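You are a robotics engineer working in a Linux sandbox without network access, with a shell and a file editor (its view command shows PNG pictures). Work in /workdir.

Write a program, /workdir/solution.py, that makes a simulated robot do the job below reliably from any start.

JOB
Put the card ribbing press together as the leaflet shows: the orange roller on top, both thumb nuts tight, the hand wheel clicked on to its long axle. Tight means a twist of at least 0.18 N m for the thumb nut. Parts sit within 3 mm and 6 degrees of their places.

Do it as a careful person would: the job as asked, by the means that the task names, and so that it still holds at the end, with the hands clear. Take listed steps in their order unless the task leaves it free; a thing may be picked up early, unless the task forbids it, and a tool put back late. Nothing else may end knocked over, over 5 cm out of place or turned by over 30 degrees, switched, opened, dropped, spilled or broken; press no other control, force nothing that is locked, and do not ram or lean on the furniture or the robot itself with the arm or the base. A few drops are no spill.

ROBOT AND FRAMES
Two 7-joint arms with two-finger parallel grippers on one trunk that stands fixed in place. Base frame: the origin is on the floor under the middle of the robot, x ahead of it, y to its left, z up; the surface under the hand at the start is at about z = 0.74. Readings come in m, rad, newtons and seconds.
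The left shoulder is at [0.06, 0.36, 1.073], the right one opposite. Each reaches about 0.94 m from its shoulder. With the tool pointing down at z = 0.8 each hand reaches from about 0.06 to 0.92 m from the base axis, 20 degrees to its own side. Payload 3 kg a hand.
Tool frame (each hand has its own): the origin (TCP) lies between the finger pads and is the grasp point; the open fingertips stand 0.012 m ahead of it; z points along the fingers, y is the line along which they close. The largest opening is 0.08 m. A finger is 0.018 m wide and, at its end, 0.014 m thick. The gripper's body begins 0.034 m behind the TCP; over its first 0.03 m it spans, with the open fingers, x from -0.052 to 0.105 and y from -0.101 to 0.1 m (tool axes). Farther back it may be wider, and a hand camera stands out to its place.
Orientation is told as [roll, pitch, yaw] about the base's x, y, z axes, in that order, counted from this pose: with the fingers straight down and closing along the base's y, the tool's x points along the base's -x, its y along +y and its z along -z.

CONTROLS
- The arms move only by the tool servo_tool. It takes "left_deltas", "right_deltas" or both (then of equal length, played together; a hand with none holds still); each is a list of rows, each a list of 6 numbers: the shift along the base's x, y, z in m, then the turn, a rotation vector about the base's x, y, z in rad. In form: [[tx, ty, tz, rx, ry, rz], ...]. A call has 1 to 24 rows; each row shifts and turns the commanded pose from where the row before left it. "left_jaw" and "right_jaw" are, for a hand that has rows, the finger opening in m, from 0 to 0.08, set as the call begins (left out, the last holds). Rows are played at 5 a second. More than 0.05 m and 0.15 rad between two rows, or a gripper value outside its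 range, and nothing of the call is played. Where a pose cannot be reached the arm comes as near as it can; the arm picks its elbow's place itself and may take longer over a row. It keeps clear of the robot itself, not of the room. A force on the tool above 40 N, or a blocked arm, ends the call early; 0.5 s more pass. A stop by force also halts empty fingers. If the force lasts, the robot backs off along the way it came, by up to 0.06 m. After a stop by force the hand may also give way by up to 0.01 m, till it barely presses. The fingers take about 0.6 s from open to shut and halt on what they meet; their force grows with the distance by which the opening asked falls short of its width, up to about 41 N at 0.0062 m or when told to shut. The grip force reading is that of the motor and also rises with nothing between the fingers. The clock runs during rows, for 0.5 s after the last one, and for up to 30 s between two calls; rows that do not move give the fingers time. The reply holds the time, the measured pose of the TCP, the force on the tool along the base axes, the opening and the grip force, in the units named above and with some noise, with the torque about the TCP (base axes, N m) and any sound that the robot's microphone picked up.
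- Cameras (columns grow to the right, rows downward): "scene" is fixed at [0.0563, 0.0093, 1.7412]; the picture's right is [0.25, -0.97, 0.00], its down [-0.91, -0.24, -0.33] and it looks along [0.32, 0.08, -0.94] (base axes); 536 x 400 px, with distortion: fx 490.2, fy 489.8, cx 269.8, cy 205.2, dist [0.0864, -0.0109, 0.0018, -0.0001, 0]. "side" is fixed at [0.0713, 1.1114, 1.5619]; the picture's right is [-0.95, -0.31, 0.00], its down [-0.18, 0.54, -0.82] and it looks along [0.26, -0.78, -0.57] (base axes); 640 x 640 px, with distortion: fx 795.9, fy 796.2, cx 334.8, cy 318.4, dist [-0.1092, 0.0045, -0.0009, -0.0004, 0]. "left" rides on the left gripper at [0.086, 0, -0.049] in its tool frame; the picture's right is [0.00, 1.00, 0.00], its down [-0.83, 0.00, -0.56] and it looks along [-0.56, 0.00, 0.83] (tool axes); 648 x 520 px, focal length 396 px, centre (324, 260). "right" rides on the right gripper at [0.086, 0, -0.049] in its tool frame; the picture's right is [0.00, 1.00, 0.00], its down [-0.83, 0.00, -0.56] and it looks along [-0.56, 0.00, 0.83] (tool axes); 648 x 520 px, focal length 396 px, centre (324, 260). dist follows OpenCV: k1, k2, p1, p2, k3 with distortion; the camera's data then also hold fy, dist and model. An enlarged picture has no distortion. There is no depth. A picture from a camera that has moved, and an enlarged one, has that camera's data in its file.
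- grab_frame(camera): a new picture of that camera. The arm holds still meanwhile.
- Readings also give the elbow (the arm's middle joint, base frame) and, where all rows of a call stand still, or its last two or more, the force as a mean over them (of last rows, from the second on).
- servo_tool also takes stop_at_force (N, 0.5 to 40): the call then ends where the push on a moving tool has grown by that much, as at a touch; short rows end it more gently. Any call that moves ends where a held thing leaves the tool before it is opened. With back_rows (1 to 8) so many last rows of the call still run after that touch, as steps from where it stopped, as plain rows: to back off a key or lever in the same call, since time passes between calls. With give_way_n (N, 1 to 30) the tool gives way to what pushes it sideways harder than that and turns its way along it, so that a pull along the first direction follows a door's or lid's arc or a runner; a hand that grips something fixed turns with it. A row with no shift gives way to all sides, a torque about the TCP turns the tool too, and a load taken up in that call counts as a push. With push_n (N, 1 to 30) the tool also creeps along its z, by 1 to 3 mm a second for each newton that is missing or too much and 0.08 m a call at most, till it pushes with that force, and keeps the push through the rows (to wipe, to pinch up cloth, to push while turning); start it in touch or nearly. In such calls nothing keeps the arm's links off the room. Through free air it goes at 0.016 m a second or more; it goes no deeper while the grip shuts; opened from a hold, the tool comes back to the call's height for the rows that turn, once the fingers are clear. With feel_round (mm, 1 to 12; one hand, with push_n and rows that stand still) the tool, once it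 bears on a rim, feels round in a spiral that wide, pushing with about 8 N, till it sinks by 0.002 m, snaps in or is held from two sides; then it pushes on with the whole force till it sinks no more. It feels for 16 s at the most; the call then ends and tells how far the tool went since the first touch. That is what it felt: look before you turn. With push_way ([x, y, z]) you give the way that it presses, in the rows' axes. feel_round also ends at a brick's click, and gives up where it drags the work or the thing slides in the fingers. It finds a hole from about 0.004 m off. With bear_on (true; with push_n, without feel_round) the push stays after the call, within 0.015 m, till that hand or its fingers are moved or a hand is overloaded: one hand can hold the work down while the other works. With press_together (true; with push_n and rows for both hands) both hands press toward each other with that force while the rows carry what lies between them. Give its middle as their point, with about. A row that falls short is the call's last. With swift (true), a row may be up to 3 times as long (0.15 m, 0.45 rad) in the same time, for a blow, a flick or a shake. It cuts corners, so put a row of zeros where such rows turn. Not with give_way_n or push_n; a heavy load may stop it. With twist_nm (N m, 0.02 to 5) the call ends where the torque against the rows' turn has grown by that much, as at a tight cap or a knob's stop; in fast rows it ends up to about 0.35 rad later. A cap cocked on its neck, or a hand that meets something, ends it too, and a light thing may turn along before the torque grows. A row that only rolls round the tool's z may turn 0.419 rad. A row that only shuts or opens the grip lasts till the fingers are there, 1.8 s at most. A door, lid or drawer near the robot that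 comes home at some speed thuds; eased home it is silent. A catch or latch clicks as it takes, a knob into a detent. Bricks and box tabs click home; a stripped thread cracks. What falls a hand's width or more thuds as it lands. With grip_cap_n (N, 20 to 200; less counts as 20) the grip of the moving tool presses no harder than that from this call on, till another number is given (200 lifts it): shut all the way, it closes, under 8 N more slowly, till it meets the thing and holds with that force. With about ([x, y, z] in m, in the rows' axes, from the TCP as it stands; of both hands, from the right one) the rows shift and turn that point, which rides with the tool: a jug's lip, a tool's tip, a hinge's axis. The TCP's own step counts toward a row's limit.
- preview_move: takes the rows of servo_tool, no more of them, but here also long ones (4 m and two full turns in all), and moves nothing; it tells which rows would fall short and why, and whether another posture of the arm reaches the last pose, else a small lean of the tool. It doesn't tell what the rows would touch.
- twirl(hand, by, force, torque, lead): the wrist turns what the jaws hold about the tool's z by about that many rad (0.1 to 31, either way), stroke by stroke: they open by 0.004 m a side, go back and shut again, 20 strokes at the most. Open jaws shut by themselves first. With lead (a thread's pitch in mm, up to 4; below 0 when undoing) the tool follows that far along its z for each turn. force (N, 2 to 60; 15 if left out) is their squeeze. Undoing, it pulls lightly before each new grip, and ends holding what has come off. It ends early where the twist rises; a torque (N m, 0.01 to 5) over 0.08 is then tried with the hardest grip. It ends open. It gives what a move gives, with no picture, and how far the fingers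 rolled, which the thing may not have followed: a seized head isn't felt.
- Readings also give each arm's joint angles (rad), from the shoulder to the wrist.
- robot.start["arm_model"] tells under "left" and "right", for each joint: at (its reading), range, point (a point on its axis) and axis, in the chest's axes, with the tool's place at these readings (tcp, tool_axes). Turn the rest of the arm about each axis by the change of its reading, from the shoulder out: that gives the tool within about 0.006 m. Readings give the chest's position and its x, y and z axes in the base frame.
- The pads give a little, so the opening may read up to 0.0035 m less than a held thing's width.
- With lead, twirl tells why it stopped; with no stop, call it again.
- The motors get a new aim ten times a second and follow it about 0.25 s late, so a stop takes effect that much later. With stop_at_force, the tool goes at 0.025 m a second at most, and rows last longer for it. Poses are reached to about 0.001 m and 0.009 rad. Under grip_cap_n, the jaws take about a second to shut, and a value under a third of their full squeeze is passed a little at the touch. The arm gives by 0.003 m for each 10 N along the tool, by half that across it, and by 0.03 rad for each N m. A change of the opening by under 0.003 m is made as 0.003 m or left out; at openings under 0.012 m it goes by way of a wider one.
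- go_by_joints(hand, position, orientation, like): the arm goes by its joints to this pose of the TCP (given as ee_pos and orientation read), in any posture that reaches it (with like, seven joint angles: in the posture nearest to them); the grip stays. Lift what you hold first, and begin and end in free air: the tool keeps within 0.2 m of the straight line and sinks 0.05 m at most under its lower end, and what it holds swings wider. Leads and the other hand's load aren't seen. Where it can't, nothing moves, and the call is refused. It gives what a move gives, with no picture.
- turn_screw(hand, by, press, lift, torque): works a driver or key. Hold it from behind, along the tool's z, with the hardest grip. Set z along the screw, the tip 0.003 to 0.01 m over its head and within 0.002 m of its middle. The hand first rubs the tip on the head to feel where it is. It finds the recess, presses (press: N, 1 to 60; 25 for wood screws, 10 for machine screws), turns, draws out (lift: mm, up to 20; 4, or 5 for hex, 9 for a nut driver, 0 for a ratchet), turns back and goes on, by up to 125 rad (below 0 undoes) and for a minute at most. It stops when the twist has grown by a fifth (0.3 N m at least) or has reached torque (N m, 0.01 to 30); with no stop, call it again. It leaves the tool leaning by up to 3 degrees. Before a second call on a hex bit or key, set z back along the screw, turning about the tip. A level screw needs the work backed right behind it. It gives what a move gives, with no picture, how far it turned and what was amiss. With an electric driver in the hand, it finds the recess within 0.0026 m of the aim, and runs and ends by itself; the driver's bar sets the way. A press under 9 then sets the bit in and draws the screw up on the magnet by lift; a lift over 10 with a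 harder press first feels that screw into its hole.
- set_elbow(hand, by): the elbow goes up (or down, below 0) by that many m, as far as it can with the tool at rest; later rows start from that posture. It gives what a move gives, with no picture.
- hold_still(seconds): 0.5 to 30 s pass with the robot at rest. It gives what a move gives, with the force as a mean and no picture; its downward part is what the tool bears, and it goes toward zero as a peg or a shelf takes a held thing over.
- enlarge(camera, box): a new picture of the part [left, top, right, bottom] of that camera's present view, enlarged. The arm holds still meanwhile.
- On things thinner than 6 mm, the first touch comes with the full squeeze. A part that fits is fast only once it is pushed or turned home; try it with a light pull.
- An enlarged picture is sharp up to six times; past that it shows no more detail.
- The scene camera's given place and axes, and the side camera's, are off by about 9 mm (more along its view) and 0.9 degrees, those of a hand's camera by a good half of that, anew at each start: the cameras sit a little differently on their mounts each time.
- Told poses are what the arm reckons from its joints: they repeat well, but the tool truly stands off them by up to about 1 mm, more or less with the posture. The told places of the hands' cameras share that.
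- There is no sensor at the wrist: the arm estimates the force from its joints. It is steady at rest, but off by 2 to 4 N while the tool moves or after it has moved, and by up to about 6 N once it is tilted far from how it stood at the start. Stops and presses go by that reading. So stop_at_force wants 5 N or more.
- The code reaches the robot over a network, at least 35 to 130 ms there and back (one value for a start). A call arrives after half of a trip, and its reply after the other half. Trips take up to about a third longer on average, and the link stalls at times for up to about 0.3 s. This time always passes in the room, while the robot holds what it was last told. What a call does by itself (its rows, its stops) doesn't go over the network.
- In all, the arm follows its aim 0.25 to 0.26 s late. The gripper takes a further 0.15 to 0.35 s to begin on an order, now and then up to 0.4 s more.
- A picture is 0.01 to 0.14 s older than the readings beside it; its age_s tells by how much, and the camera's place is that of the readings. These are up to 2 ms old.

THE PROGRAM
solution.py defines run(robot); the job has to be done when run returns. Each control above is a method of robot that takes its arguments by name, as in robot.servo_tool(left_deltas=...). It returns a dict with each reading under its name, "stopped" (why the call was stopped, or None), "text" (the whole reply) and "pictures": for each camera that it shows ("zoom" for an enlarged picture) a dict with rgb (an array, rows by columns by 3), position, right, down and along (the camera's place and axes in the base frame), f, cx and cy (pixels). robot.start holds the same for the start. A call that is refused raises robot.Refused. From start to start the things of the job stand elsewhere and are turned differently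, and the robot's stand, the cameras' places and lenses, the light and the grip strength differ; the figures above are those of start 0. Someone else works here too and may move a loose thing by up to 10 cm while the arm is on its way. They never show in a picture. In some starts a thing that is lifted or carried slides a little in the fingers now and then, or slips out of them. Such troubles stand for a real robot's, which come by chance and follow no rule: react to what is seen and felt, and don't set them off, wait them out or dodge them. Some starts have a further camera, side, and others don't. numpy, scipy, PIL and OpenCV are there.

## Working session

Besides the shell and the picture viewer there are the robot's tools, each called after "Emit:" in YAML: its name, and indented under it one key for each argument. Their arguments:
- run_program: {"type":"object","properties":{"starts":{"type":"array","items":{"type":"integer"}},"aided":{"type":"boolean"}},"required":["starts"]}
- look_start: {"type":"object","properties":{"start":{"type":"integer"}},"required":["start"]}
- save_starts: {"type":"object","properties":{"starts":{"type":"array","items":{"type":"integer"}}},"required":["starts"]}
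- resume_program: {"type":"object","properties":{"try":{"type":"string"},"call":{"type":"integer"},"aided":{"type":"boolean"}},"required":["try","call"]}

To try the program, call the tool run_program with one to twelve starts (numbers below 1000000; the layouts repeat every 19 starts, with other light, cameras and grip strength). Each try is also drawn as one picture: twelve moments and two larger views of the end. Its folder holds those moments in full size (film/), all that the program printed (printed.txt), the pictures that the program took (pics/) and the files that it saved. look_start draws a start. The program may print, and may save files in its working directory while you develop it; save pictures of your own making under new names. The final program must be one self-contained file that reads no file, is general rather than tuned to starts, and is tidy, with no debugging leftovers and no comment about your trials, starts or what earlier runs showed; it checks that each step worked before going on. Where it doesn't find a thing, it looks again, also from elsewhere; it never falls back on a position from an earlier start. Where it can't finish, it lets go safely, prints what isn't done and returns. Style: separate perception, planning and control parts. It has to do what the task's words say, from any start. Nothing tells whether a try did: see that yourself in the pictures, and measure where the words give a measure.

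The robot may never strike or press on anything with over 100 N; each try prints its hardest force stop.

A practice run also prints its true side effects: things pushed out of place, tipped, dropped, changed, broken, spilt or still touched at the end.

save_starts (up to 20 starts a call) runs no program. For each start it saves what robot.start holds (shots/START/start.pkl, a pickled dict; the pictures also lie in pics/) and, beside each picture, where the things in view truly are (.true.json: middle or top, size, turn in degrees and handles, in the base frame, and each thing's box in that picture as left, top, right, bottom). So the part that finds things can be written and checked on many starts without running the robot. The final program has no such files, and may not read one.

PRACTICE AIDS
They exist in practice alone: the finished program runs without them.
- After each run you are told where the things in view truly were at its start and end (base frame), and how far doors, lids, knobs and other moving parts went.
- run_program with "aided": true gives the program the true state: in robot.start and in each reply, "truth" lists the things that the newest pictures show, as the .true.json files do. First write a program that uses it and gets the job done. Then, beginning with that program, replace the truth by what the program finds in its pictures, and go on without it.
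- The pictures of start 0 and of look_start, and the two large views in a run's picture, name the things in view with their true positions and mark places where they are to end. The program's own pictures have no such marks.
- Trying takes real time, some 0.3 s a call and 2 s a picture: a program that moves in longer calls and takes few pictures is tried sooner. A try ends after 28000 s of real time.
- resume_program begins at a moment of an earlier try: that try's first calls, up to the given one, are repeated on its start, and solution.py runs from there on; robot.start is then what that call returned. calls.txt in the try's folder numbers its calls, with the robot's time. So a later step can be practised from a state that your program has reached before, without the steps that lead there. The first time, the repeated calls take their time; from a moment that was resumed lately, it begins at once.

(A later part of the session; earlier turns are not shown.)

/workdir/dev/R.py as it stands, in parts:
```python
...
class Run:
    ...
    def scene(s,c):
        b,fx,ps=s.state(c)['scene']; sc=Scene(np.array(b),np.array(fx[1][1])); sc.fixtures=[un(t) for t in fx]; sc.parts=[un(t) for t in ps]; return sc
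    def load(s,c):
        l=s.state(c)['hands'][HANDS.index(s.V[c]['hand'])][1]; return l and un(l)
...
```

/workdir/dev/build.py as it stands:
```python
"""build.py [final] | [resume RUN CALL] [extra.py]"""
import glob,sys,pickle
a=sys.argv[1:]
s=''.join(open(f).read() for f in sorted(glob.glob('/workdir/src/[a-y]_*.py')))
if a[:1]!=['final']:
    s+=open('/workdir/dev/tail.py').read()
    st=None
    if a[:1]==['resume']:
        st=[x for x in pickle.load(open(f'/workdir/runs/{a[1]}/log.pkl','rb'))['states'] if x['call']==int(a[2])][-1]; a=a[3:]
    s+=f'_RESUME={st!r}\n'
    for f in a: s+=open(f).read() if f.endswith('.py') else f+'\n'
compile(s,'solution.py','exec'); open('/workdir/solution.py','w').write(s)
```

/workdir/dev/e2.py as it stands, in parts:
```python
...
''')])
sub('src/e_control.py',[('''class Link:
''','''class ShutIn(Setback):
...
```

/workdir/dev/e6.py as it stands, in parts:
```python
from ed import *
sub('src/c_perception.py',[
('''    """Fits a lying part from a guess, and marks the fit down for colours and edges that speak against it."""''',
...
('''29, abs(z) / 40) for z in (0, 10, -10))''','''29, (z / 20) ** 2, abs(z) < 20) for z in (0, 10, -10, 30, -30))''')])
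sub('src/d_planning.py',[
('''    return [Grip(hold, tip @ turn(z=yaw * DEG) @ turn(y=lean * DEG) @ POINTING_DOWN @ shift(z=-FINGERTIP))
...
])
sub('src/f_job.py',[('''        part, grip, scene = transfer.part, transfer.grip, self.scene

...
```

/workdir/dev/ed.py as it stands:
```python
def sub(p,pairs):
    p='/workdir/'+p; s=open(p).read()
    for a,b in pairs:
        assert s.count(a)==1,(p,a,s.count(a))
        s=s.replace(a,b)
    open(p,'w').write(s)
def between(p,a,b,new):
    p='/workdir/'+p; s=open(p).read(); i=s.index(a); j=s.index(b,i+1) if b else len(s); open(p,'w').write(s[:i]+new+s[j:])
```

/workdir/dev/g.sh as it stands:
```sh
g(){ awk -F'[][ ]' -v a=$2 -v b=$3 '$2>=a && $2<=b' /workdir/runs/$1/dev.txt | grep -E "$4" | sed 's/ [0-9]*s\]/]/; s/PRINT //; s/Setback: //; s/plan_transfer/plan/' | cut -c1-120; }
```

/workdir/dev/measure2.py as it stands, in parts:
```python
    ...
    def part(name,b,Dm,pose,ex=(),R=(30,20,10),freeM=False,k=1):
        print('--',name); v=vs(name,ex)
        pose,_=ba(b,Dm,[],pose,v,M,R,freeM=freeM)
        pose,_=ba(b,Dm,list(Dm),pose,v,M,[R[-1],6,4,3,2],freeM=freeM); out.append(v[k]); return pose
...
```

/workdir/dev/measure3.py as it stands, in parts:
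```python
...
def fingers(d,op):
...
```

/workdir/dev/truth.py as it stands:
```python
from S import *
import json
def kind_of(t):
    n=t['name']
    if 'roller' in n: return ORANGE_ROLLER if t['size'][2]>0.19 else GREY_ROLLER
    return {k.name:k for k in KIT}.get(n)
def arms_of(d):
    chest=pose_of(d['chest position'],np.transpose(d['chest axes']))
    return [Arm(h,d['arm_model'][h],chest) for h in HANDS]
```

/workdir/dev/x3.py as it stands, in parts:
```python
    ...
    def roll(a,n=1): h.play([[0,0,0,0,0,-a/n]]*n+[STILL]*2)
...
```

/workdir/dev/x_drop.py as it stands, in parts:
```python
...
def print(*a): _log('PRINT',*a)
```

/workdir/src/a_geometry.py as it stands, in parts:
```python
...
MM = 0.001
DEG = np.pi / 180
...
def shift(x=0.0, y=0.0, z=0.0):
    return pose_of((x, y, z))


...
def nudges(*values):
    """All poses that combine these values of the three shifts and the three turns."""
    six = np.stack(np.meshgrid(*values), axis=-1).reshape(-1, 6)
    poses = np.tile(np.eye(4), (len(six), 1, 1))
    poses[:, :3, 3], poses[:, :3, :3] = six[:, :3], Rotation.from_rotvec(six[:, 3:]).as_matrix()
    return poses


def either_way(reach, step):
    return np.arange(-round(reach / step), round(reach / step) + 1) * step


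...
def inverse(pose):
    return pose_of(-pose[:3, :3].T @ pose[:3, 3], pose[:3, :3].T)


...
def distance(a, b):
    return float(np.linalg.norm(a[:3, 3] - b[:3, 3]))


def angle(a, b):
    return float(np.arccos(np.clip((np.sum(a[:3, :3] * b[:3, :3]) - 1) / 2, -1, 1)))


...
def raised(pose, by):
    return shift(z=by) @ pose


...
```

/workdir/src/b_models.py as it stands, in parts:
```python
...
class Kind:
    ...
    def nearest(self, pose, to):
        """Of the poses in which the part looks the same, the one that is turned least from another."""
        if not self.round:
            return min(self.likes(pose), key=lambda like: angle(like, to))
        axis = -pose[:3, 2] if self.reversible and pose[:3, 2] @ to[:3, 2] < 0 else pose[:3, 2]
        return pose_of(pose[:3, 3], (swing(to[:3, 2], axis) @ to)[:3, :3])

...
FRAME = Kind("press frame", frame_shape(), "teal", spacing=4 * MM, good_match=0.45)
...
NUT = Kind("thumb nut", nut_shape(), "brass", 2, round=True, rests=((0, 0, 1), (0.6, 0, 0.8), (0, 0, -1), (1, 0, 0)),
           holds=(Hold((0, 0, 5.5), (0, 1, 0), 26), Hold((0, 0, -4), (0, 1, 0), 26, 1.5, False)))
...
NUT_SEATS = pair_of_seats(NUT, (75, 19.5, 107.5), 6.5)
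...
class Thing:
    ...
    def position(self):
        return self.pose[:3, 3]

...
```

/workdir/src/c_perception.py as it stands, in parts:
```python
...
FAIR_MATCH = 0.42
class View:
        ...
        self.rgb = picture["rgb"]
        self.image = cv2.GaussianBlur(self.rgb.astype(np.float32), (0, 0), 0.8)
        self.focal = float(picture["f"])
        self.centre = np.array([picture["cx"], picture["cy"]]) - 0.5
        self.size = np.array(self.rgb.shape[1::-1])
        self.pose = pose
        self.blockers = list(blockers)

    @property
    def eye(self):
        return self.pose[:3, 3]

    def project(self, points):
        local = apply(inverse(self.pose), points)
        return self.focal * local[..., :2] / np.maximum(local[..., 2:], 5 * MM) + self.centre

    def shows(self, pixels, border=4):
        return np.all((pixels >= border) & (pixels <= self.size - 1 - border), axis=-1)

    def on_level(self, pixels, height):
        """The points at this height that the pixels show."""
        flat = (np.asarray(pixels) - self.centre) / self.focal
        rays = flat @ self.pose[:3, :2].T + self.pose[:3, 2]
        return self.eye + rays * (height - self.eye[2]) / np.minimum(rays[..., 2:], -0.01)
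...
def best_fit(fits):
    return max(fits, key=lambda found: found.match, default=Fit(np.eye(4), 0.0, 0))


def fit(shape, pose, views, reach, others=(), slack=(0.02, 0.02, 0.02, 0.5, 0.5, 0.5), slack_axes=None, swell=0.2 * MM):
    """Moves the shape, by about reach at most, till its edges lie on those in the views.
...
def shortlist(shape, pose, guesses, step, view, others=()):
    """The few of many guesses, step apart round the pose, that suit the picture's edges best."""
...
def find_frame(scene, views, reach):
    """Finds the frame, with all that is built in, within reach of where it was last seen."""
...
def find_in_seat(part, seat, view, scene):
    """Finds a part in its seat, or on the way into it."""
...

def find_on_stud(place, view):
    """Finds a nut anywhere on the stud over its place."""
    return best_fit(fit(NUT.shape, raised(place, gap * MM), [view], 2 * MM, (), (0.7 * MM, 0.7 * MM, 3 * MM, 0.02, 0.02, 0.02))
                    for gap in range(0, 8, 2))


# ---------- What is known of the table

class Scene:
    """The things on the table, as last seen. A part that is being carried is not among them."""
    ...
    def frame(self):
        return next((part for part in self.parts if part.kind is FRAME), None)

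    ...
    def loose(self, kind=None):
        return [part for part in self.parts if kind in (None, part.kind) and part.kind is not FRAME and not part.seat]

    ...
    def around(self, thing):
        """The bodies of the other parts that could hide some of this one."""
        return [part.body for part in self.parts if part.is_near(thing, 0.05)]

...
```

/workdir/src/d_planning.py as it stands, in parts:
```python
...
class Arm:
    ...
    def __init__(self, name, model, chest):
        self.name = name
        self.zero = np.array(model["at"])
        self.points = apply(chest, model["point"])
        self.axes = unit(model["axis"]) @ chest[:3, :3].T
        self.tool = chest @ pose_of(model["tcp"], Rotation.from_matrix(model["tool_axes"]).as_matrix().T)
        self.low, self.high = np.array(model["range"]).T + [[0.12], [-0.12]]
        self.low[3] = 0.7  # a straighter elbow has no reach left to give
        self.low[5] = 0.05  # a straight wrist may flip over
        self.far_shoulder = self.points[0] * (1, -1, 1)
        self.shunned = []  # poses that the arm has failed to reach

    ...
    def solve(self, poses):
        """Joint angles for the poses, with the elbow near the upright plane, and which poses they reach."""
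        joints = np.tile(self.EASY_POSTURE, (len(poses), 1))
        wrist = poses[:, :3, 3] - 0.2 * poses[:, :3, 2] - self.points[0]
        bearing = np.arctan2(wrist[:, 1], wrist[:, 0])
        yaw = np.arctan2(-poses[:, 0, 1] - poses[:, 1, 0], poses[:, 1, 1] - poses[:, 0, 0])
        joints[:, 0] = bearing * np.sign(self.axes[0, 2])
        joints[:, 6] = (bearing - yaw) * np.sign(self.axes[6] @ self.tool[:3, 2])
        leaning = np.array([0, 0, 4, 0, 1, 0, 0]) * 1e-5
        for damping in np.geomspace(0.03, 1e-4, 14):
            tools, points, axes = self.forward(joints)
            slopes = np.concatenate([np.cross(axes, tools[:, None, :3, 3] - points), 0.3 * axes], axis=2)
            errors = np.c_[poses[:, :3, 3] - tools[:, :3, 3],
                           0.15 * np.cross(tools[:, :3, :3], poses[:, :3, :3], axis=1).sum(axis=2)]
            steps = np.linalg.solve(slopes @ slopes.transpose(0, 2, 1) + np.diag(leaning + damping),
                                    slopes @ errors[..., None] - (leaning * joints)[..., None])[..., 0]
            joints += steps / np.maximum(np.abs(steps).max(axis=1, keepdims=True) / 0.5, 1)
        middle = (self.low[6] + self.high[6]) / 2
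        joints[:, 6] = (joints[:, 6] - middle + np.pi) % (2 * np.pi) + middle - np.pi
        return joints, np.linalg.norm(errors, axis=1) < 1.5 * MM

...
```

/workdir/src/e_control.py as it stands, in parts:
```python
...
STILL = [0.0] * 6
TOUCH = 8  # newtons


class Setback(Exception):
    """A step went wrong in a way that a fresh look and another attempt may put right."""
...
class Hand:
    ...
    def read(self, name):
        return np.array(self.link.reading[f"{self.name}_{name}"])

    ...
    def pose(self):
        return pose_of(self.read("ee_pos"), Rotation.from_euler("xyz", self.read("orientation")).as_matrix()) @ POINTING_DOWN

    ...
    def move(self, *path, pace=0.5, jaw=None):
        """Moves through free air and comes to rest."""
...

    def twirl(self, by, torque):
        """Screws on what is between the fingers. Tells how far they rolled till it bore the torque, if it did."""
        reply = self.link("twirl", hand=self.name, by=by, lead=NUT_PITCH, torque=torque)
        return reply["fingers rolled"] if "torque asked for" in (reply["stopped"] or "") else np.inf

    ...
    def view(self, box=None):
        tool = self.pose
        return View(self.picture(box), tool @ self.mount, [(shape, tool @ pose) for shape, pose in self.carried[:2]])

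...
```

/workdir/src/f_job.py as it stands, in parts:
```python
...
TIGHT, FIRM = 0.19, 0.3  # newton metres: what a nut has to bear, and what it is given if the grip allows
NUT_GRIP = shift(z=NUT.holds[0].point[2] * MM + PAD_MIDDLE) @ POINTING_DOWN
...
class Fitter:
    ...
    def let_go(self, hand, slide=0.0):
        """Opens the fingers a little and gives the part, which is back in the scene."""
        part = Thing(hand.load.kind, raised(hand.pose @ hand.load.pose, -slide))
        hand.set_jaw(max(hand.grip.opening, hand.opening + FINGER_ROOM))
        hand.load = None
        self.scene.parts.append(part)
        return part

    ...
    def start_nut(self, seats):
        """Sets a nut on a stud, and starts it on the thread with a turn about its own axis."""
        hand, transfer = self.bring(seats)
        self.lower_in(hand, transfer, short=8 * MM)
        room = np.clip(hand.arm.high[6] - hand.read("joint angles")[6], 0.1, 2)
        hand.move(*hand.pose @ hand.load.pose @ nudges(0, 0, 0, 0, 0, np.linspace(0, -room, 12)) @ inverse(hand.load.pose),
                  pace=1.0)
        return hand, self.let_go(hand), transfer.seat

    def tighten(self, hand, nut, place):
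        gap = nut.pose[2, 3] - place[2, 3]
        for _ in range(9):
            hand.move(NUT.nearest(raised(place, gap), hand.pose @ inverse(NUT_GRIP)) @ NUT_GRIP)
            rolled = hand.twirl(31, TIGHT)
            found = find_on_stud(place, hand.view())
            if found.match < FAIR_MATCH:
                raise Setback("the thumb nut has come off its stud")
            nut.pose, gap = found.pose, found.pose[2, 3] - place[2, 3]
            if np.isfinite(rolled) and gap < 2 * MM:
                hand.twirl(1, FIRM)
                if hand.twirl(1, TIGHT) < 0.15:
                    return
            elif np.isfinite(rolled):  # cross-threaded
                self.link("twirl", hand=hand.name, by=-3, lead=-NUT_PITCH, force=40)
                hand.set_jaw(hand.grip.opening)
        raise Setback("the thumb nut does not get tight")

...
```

```bash
cd /workdir && python - <<'E'
import sys; sys.path.insert(0,'dev')
from ed import *
between('src/f_job.py','        room = np.clip(hand.arm.high[6]','            if np.isfinite(rolled) and gap < 2 * MM:','''        hand.roll(-np.clip(hand.roll_left - 0.4, 0.1, 2.6), hand.load.pose)
        return hand, self.let_go(hand), transfer.seat

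    def tighten(self, hand, nut, place):
        nut.pose = raised(place, nut.pose[2, 3] - place[2, 3])
        for _ in range(9):
            upright = shift(*nut.position[:2], max(nut.position[2], place[2, 3]))
            hand.move(NUT.nearest(upright, hand.pose @ inverse(NUT_GRIP)) @ NUT_GRIP)
            rolled = hand.twirl(31, TIGHT)
            found = find_on_stud(place, hand.pose, hand.view())
            if found.match < FAIR_MATCH:
                raise Setback("the thumb nut has come off its stud")
            nut.pose, gap = found.pose, found.pose[2, 3] - place[2, 3]
''')
sub('src/e_control.py',[('''    @property
    def points(self):
''','''    @property
    def roll_left(self):
        """How far the wrist can still roll the way that tightens a nut."""
        return self.read("joint angles")[6] - self.arm.low[6]

    @property
    def points(self):
'''),('''    def twirl(self, by, torque):
        """Screws on what is between the fingers. Tells how far they rolled till it bore the torque, if it did."""
''','''    def roll(self, by, about=np.eye(4)):
        """Turns the tool round the z of these axes, which are given in its own."""
        self.move(*self.pose @ about @ nudges(0, 0, 0, 0, 0, np.linspace(0, by, 12)) @ inverse(about), pace=1.0)

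    def twirl(self, by, torque):
        """Screws on what is between the open fingers. Tells how far they rolled till it bore the torque, if it did."""
        lacking = min(by, STROKE) + WRIST_MARGIN - self.roll_left
        if lacking > 0:
            self.roll(-lacking)
'''),('''TOUCH = 8  # newtons
''','''TOUCH = 8  # newtons
STROKE = 150 * DEG  # of twirl
WRIST_MARGIN = 70 * DEG  # nearer to the end of the wrist's roll, the tool may stray
''')])
between('src/c_perception.py','def find_on_stud(','\n\n# ---------- What is known of the table','''def find_on_stud(place, tool, view):
    """Finds a nut anywhere on the stud over its place. The fingers may have drawn the stud to their middle."""
    return best_fit(fit(NUT.shape, shift(*over[:2, 3], place[2, 3] + gap * MM), [view], 2 * MM, (),
                        (0.7 * MM, 0.7 * MM, 3 * MM, 0.02, 0.02, 0.02))
                    for over in (place, tool) for gap in range(0, 8, 2))
''')
E
grep -n "def start_nut" -A30 src/f_job.py; grep -n "def find_on_stud" -A10 src/c_perception.py; python dev/build.py
cd dev; cat > t_stud.py <<'E'
from R import *
import re
out=[]
for d in sorted(glob.glob('/workdir/runs/03[01]*')):
    r=Run(os.path.basename(d))
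    for c,m,gp in re.findall(r'\[(\d+) \d+s\] find_on_stud nut m=(\S+).*gap (\S+)',open(d+'/dev.txt').read()):
        c=int(c); sc=r.scene(c-1); tool=r.V[c]['tool']; place=min((sc.frame.pose@s.pose for s in NUT_SEATS),key=lambda p:distance(p,tool))
        f=find_on_stud(place,tool,r.view(c))
        out.append((f.match,float(m),d[-9:],c,float(gp),round((f.pose-place)[2,3]*1000,1),round(np.linalg.norm((f.pose-place)[:2,3])*1000,1),round(np.linalg.norm((f.pose-tool)[:2,3])*1000,1)))
print([np.sign(a.axes[6]@a.tool[:3,2]) for a in r.arms],[(a.low[6],a.high[6]) for a in r.arms])
for o in sorted(out)[:5]+sorted(out,key=lambda o:o[1])[:6]: print(o)
print(len(out),np.percentile([o[6] for o in out],[50,90,99]),np.percentile([o[7] for o in out],[50,90,99]),np.percentile([o[5]-o[4] for o in out],[1,10,50,90,99]))
E
python t_stud.py; . g.sh; grep -B30 "does not go in" ../runs/031_start111/dev.txt | grep -v stopped | cut -c1-100
```

```text
350:    def start_nut(self, seats):
351-        """Sets a nut on a stud, and starts it on the thread with a turn about its own axis."""
352-        hand, transfer = self.bring(seats)
353-        self.lower_in(hand, transfer, short=8 * MM)
354-        hand.roll(-np.clip(hand.roll_left - 0.4, 0.1, 2.6), hand.load.pose)
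355-        return hand, self.let_go(hand), transfer.seat
356-
357-    def tighten(self, hand, nut, place):
358-        nut.pose = raised(place, nut.pose[2, 3] - place[2, 3])
359-        for _ in range(9):
360-            upright = shift(*nut.position[:2], max(nut.position[2], place[2, 3]))
361-            hand.move(NUT.nearest(upright, hand.pose @ inverse(NUT_GRIP)) @ NUT_GRIP)
362-            rolled = hand.twirl(31, TIGHT)
363-            found = find_on_stud(place, hand.pose, hand.view())
364-            if found.match < FAIR_MATCH:
365-                raise Setback("the thumb nut has come off its stud")
366-            nut.pose, gap = found.pose, found.pose[2, 3] - place[2, 3]
367-            if np.isfinite(rolled) and gap < 2 * MM:
368-                hand.twirl(1, FIRM)
369-                if hand.twirl(1, TIGHT) < 0.15:
370-                    return
371-            elif np.isfinite(rolled):  # cross-threaded
372-                self.link("twirl", hand=hand.name, by=-3, lead=-NUT_PITCH, force=40)
373-                hand.set_jaw(hand.grip.opening)
374-        raise Setback("the thumb nut does not get tight")
375-
376-    def brace(self, helper, seat, hand, tool):
377-        """Holds the press by its top plate, clear of the other hand's pose."""
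378-        scene = self.scene
379-        plan = plan_brace(helper.arm, scene, seat, hand.arm, tool)
380-        if not np.isfinite(plan.cost):
614:def find_on_stud(place, tool, view):
615-    """Finds a nut anywhere on the stud over its place. The fingers may have drawn the stud to their middle."""
616-    return best_fit(fit(NUT.shape, shift(*over[:2, 3], place[2, 3] + gap * MM), [view], 2 * MM, (),
617-                        (0.7 * MM, 0.7 * MM, 3 * MM, 0.02, 0.02, 0.02))
618-                    for over in (place, tool) for gap in range(0, 8, 2))
619-
620-
621-# ---------- What is known of the table
622-
623-class Scene:
624-    """The things on the table, as last seen. A part that is being carried is not among them."""
[np.float64(-1.0), np.float64(1.0)] [(np.float64(-3.52774), np.float64(1.95694)), (np.float64(-3.52774), np.float64(1.95694))]
(0.16651319283427615, 0.18, '_start120', 354, 2.0, np.float64(3.7), np.float64(0.0), np.float64(0.4))
(0.8610012883231754, 0.87, '1_start98', 339, 3.1, np.float64(3.0), np.float64(0.1), np.float64(0.4))
(0.8795407940675547, 0.87, '0_start87', 269, 1.9, np.float64(1.9), np.float64(0.2), np.float64(1.0))
(0.8846111037514427, 0.89, '_start123', 289, -0.2, np.float64(-0.2), np.float64(0.3), np.float64(0.8))
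(0.8892131565927385, 0.89, '_start113', 287, -0.8, np.float64(-0.8), np.float64(0.2), np.float64(0.1))
(0.16651319283427615, 0.18, '_start120', 354, 2.0, np.float64(3.7), np.float64(0.0), np.float64(0.4))
(0.9377925353007274, 0.3, '_start111', 285, -0.4, np.float64(-0.5), np.float64(1.7), np.float64(1.0))
(0.9651315170785655, 0.32, '_start113', 313, 2.6, np.float64(2.3), np.float64(1.8), np.float64(0.2))
(0.9552514048310013, 0.38, '_start111', 387, 3.4, np.float64(3.4), np.float64(1.6), np.float64(0.6))
(0.8795407940675547, 0.87, '0_start87', 269, 1.9, np.float64(1.9), np.float64(0.2), np.float64(1.0))
(0.8610012883231754, 0.87, '1_start98', 339, 3.1, np.float64(3.0), np.float64(0.1), np.float64(0.4))
169 [0.3  0.82 1.63] [0.2 0.6 1.4] [-0.63 -0.2   0.    0.2   0.7 ]
[177 334s] plan_transfer top plate 3.0 right hold [-45   0   4] gc 1.5 tilt 30 30 slide 0  
[183 351s] find_again plate m=1.00 n=210 d=3.3/0.5  
[185 352s] fit plate m=1.00 n=328 d=0.1/0.6  
[186 355s] feel reach_for short 1.2 F [-0.5  2.2  1.5] 
[187 356s] set_jaw right 55.8 29.5N 
[189 358s] find_in_hand plate m=0.99 n=76 d=0.4/0.1  
[192 366s] find_in_hand plate m=0.98 n=74 d=0.1/0.0  
[192 366s] find_frame frame m=0.54 n=170 d=2.5/0.7  
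[195 370s] find_in_hand plate m=0.99 n=74 d=0.1/0.0  
[195 370s] find_frame frame m=0.54 n=182 d=0.1/0.0  
[196 372s] feel lower_in short 17.0 F [ 0.3  1.4 -1.5] 
[199 376s] find_in_hand plate m=0.96 n=74 d=0.2/0.5  
[199 376s] find_frame frame m=0.57 n=176 d=0.2/0.1  
[202 380s] find_in_hand plate m=0.96 n=74 d=0.1/0.0  
[202 380s] find_frame frame m=0.56 n=184 d=0.1/0.0  
[203 381s] feel lower_in short 15.6 F [ 3.4  2.4 -2.3] 
[206 386s] find_in_hand plate m=0.95 n=82 d=6.0/7.6  
[206 386s] find_frame frame m=0.56 n=183 d=0.3/0.1  
[209 390s] find_in_hand plate m=0.96 n=82 d=0.4/0.1  
[209 390s] find_frame frame m=0.54 n=186 d=0.0/0.0  
[210 392s] feel lower_in short 16.7 F [-1.9  1.8 -2.3] 
[213 396s] find_in_hand plate m=0.95 n=84 d=0.2/0.7  
[213 396s] find_frame frame m=0.76 n=163 d=1.5/0.8  
[216 400s] find_in_hand plate m=0.98 n=84 d=0.1/0.1  
[216 400s] find_frame frame m=0.76 n=167 d=0.1/0.1  
[217 401s] feel lower_in short 17.0 F [-0.5  2.1 -1. ] 
[218 403s] PRINT Setback: the top plate does not go in
```

```bash
cd /workdir && python - <<'E'
import sys; sys.path.insert(0,'dev')
from ed import *
sub('src/e_control.py',[('''        return self.read("joint angles")[6] - self.arm.low[6]
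''','''        return max(self.arm.roll_sense * (end[6] - self.read("joint angles")[6]) for end in (self.arm.low, self.arm.high))
''')])
sub('src/d_planning.py',[('''        self.far_shoulder =''','''        self.roll_sense = np.sign(self.axes[6] @ self.tool[:3, 2])
        self.far_shoulder ='''),('''(bearing - yaw) * np.sign(self.axes[6] @ self.tool[:3, 2])''','''(bearing - yaw) * self.roll_sense''')])
E
python dev/build.py; cd dev; python o.py 031_start111 192 195 213 216
```

```text
(no output)
```

View /workdir/view/m.png

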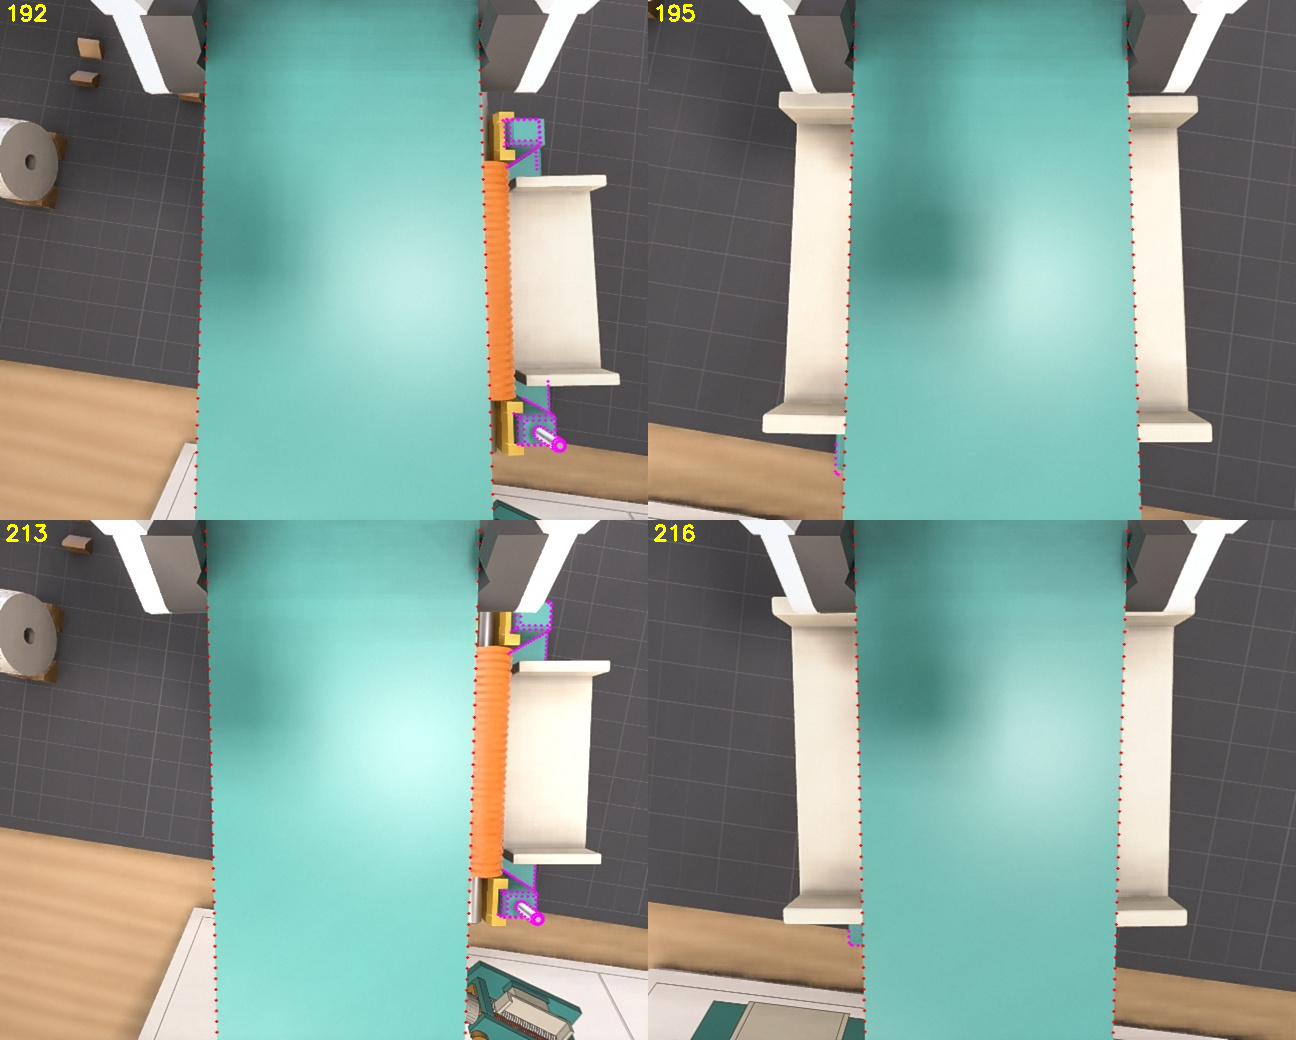

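```bash
cd /workdir/dev; nproc; cat > t_frame.py <<'E'
from R import *
import re,time
from multiprocessing import Pool
def fine(scene, views, found):
    def fit_from(pose,reach):
        others = [(part.kind.shape, pose @ part.seat.pose) for part in scene.built_in] + [part.body for part in scene.loose()]
        return fit(FRAME.shape, pose, views, reach, others, (0.005, 0.005, 0.001, 0.003, 0.003, 0.05))
    frame=scene.frame; reach,step=4*MM,MM
    guesses = frame.pose @ nudges(*[either_way(reach, step)] * 2, 0, 0, 0, either_way(6 * reach, 12 * step))
    return best_fit(fit_from(guess,1.6*step) for view in views for guess in shortlist(FRAME.shape, frame.pose, guesses, step, view, scene.around(frame)))
def job(d):
    r=Run(os.path.basename(d)); out=[]; prev=None
    L=re.findall(r'\[(\d+) \d+s\] find_in_hand (\w+).*\n\[\d+ \d+s\] find_frame frame m=(\S+)',open(d+'/dev.txt').read())
    for k,(c,name,m) in enumerate(L):
        c=int(c)
        if k%2 or float(m)>0.72: continue
        sc=r.scene(c-1); v=r.view(c); l=r.load(c)
        if l is None: continue
        v.blockers.append((l.kind.shape,r.V[c]['tool']@l.pose))
        a=find_frame(sc,[v],0.02); t=time.time(); b=fine(sc,[v],a)
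        out.append((round(b.match-a.match,2),d.split('start')[-1],c,name,round(a.match,2),a.edges,round(distance(a.pose,b.pose)*1000,1),round(angle(a.pose,b.pose)/DEG,1),round(time.time()-t,1)))
    return out
with Pool(4) as p: out=sum(p.map(job,sorted(glob.glob('/workdir/runs/03[01]*'))),[])
for o in sorted(out)[::-1][:14]: print(*o)
print(len(out),np.percentile([o[0] for o in out],[10,50,90,97]))
E
OMP_NUM_THREADS=1 timeout 560 python t_frame.py
```

```text
2
0.31 111 154 block 0.51 346 2.3 0.0 0.8
0.27 111 44 block 0.54 913 1.8 0.3 0.8
0.22 111 199 plate 0.57 176 1.2 0.9 0.5
0.2 111 206 plate 0.56 183 1.3 0.9 0.7
0.18 121 242 block 0.61 372 1.8 0.4 0.7
0.17 111 192 plate 0.54 170 1.2 0.9 0.6
0.15 92 68 block 0.51 787 1.3 0.1 0.4
0.11 109 151 platform 0.58 422 0.9 0.1 0.5
0.1 93 111 roller 0.44 430 1.6 0.1 0.3
0.09 93 252 roller 0.69 130 1.0 0.8 0.2
0.08 93 392 wheel 0.6 147 0.4 0.2 0.6
0.08 92 242 nut 0.66 217 0.3 0.2 0.6
0.08 88 167 platform 0.59 524 3.8 0.4 0.6
0.06 91 64 block 0.63 818 0.2 0.0 0.8
189 [-0.01  0.    0.05  0.16]
```

```bash
cd /workdir && python - <<'E'
import sys; sys.path.insert(0,'dev')
from ed import *
between('src/c_perception.py','def find_frame(','\n\ndef find_in_seat(','''def find_frame(scene, views, reach):
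    """Finds the frame, with all that is built in, within reach of where it was last seen."""
    def fit_from(pose, within):
        others = [(part.kind.shape, pose @ part.seat.pose) for part in scene.built_in] + [part.body for part in scene.loose()]
        return fit(FRAME.shape, pose, views, within, others, (0.005, 0.005, 0.001, 0.003, 0.003, 0.05))

    frame = scene.frame
    found = fit_from(frame.pose, 4 * MM)
    for enough, extent, step in ((0.72, 4 * MM, MM), (0.5, reach, max(reach / 22, 2.5 * MM))):
        if found.match < enough:
            guesses = frame.pose @ nudges(*[either_way(extent, step)] * 2, 0, 0, 0, either_way(6 * extent, 12 * step))
            moved = best_fit(fit_from(guess, min(1.6 * step, 4 * MM)) for view in views
                             for guess in shortlist(FRAME.shape, frame.pose, guesses, step, view, scene.around(frame)))
            if moved.match > found.match + 0.08 and moved.edges > 50:
                found = moved
    return found
''')
E
python dev/build.py; grep -n "def find_frame" -A22 src/c_perception.py | tail -8; python -c "
import solution"
```

```text
588-    return found
589-
590-
591-def find_in_seat(part, seat, view, scene):
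592-    """Finds a part in its seat, or on the way into it."""
593-    shape, frame, others = part.kind.shape, scene.frame.pose, scene.around(part)
594-    place = frame @ seat.pose
595-
```

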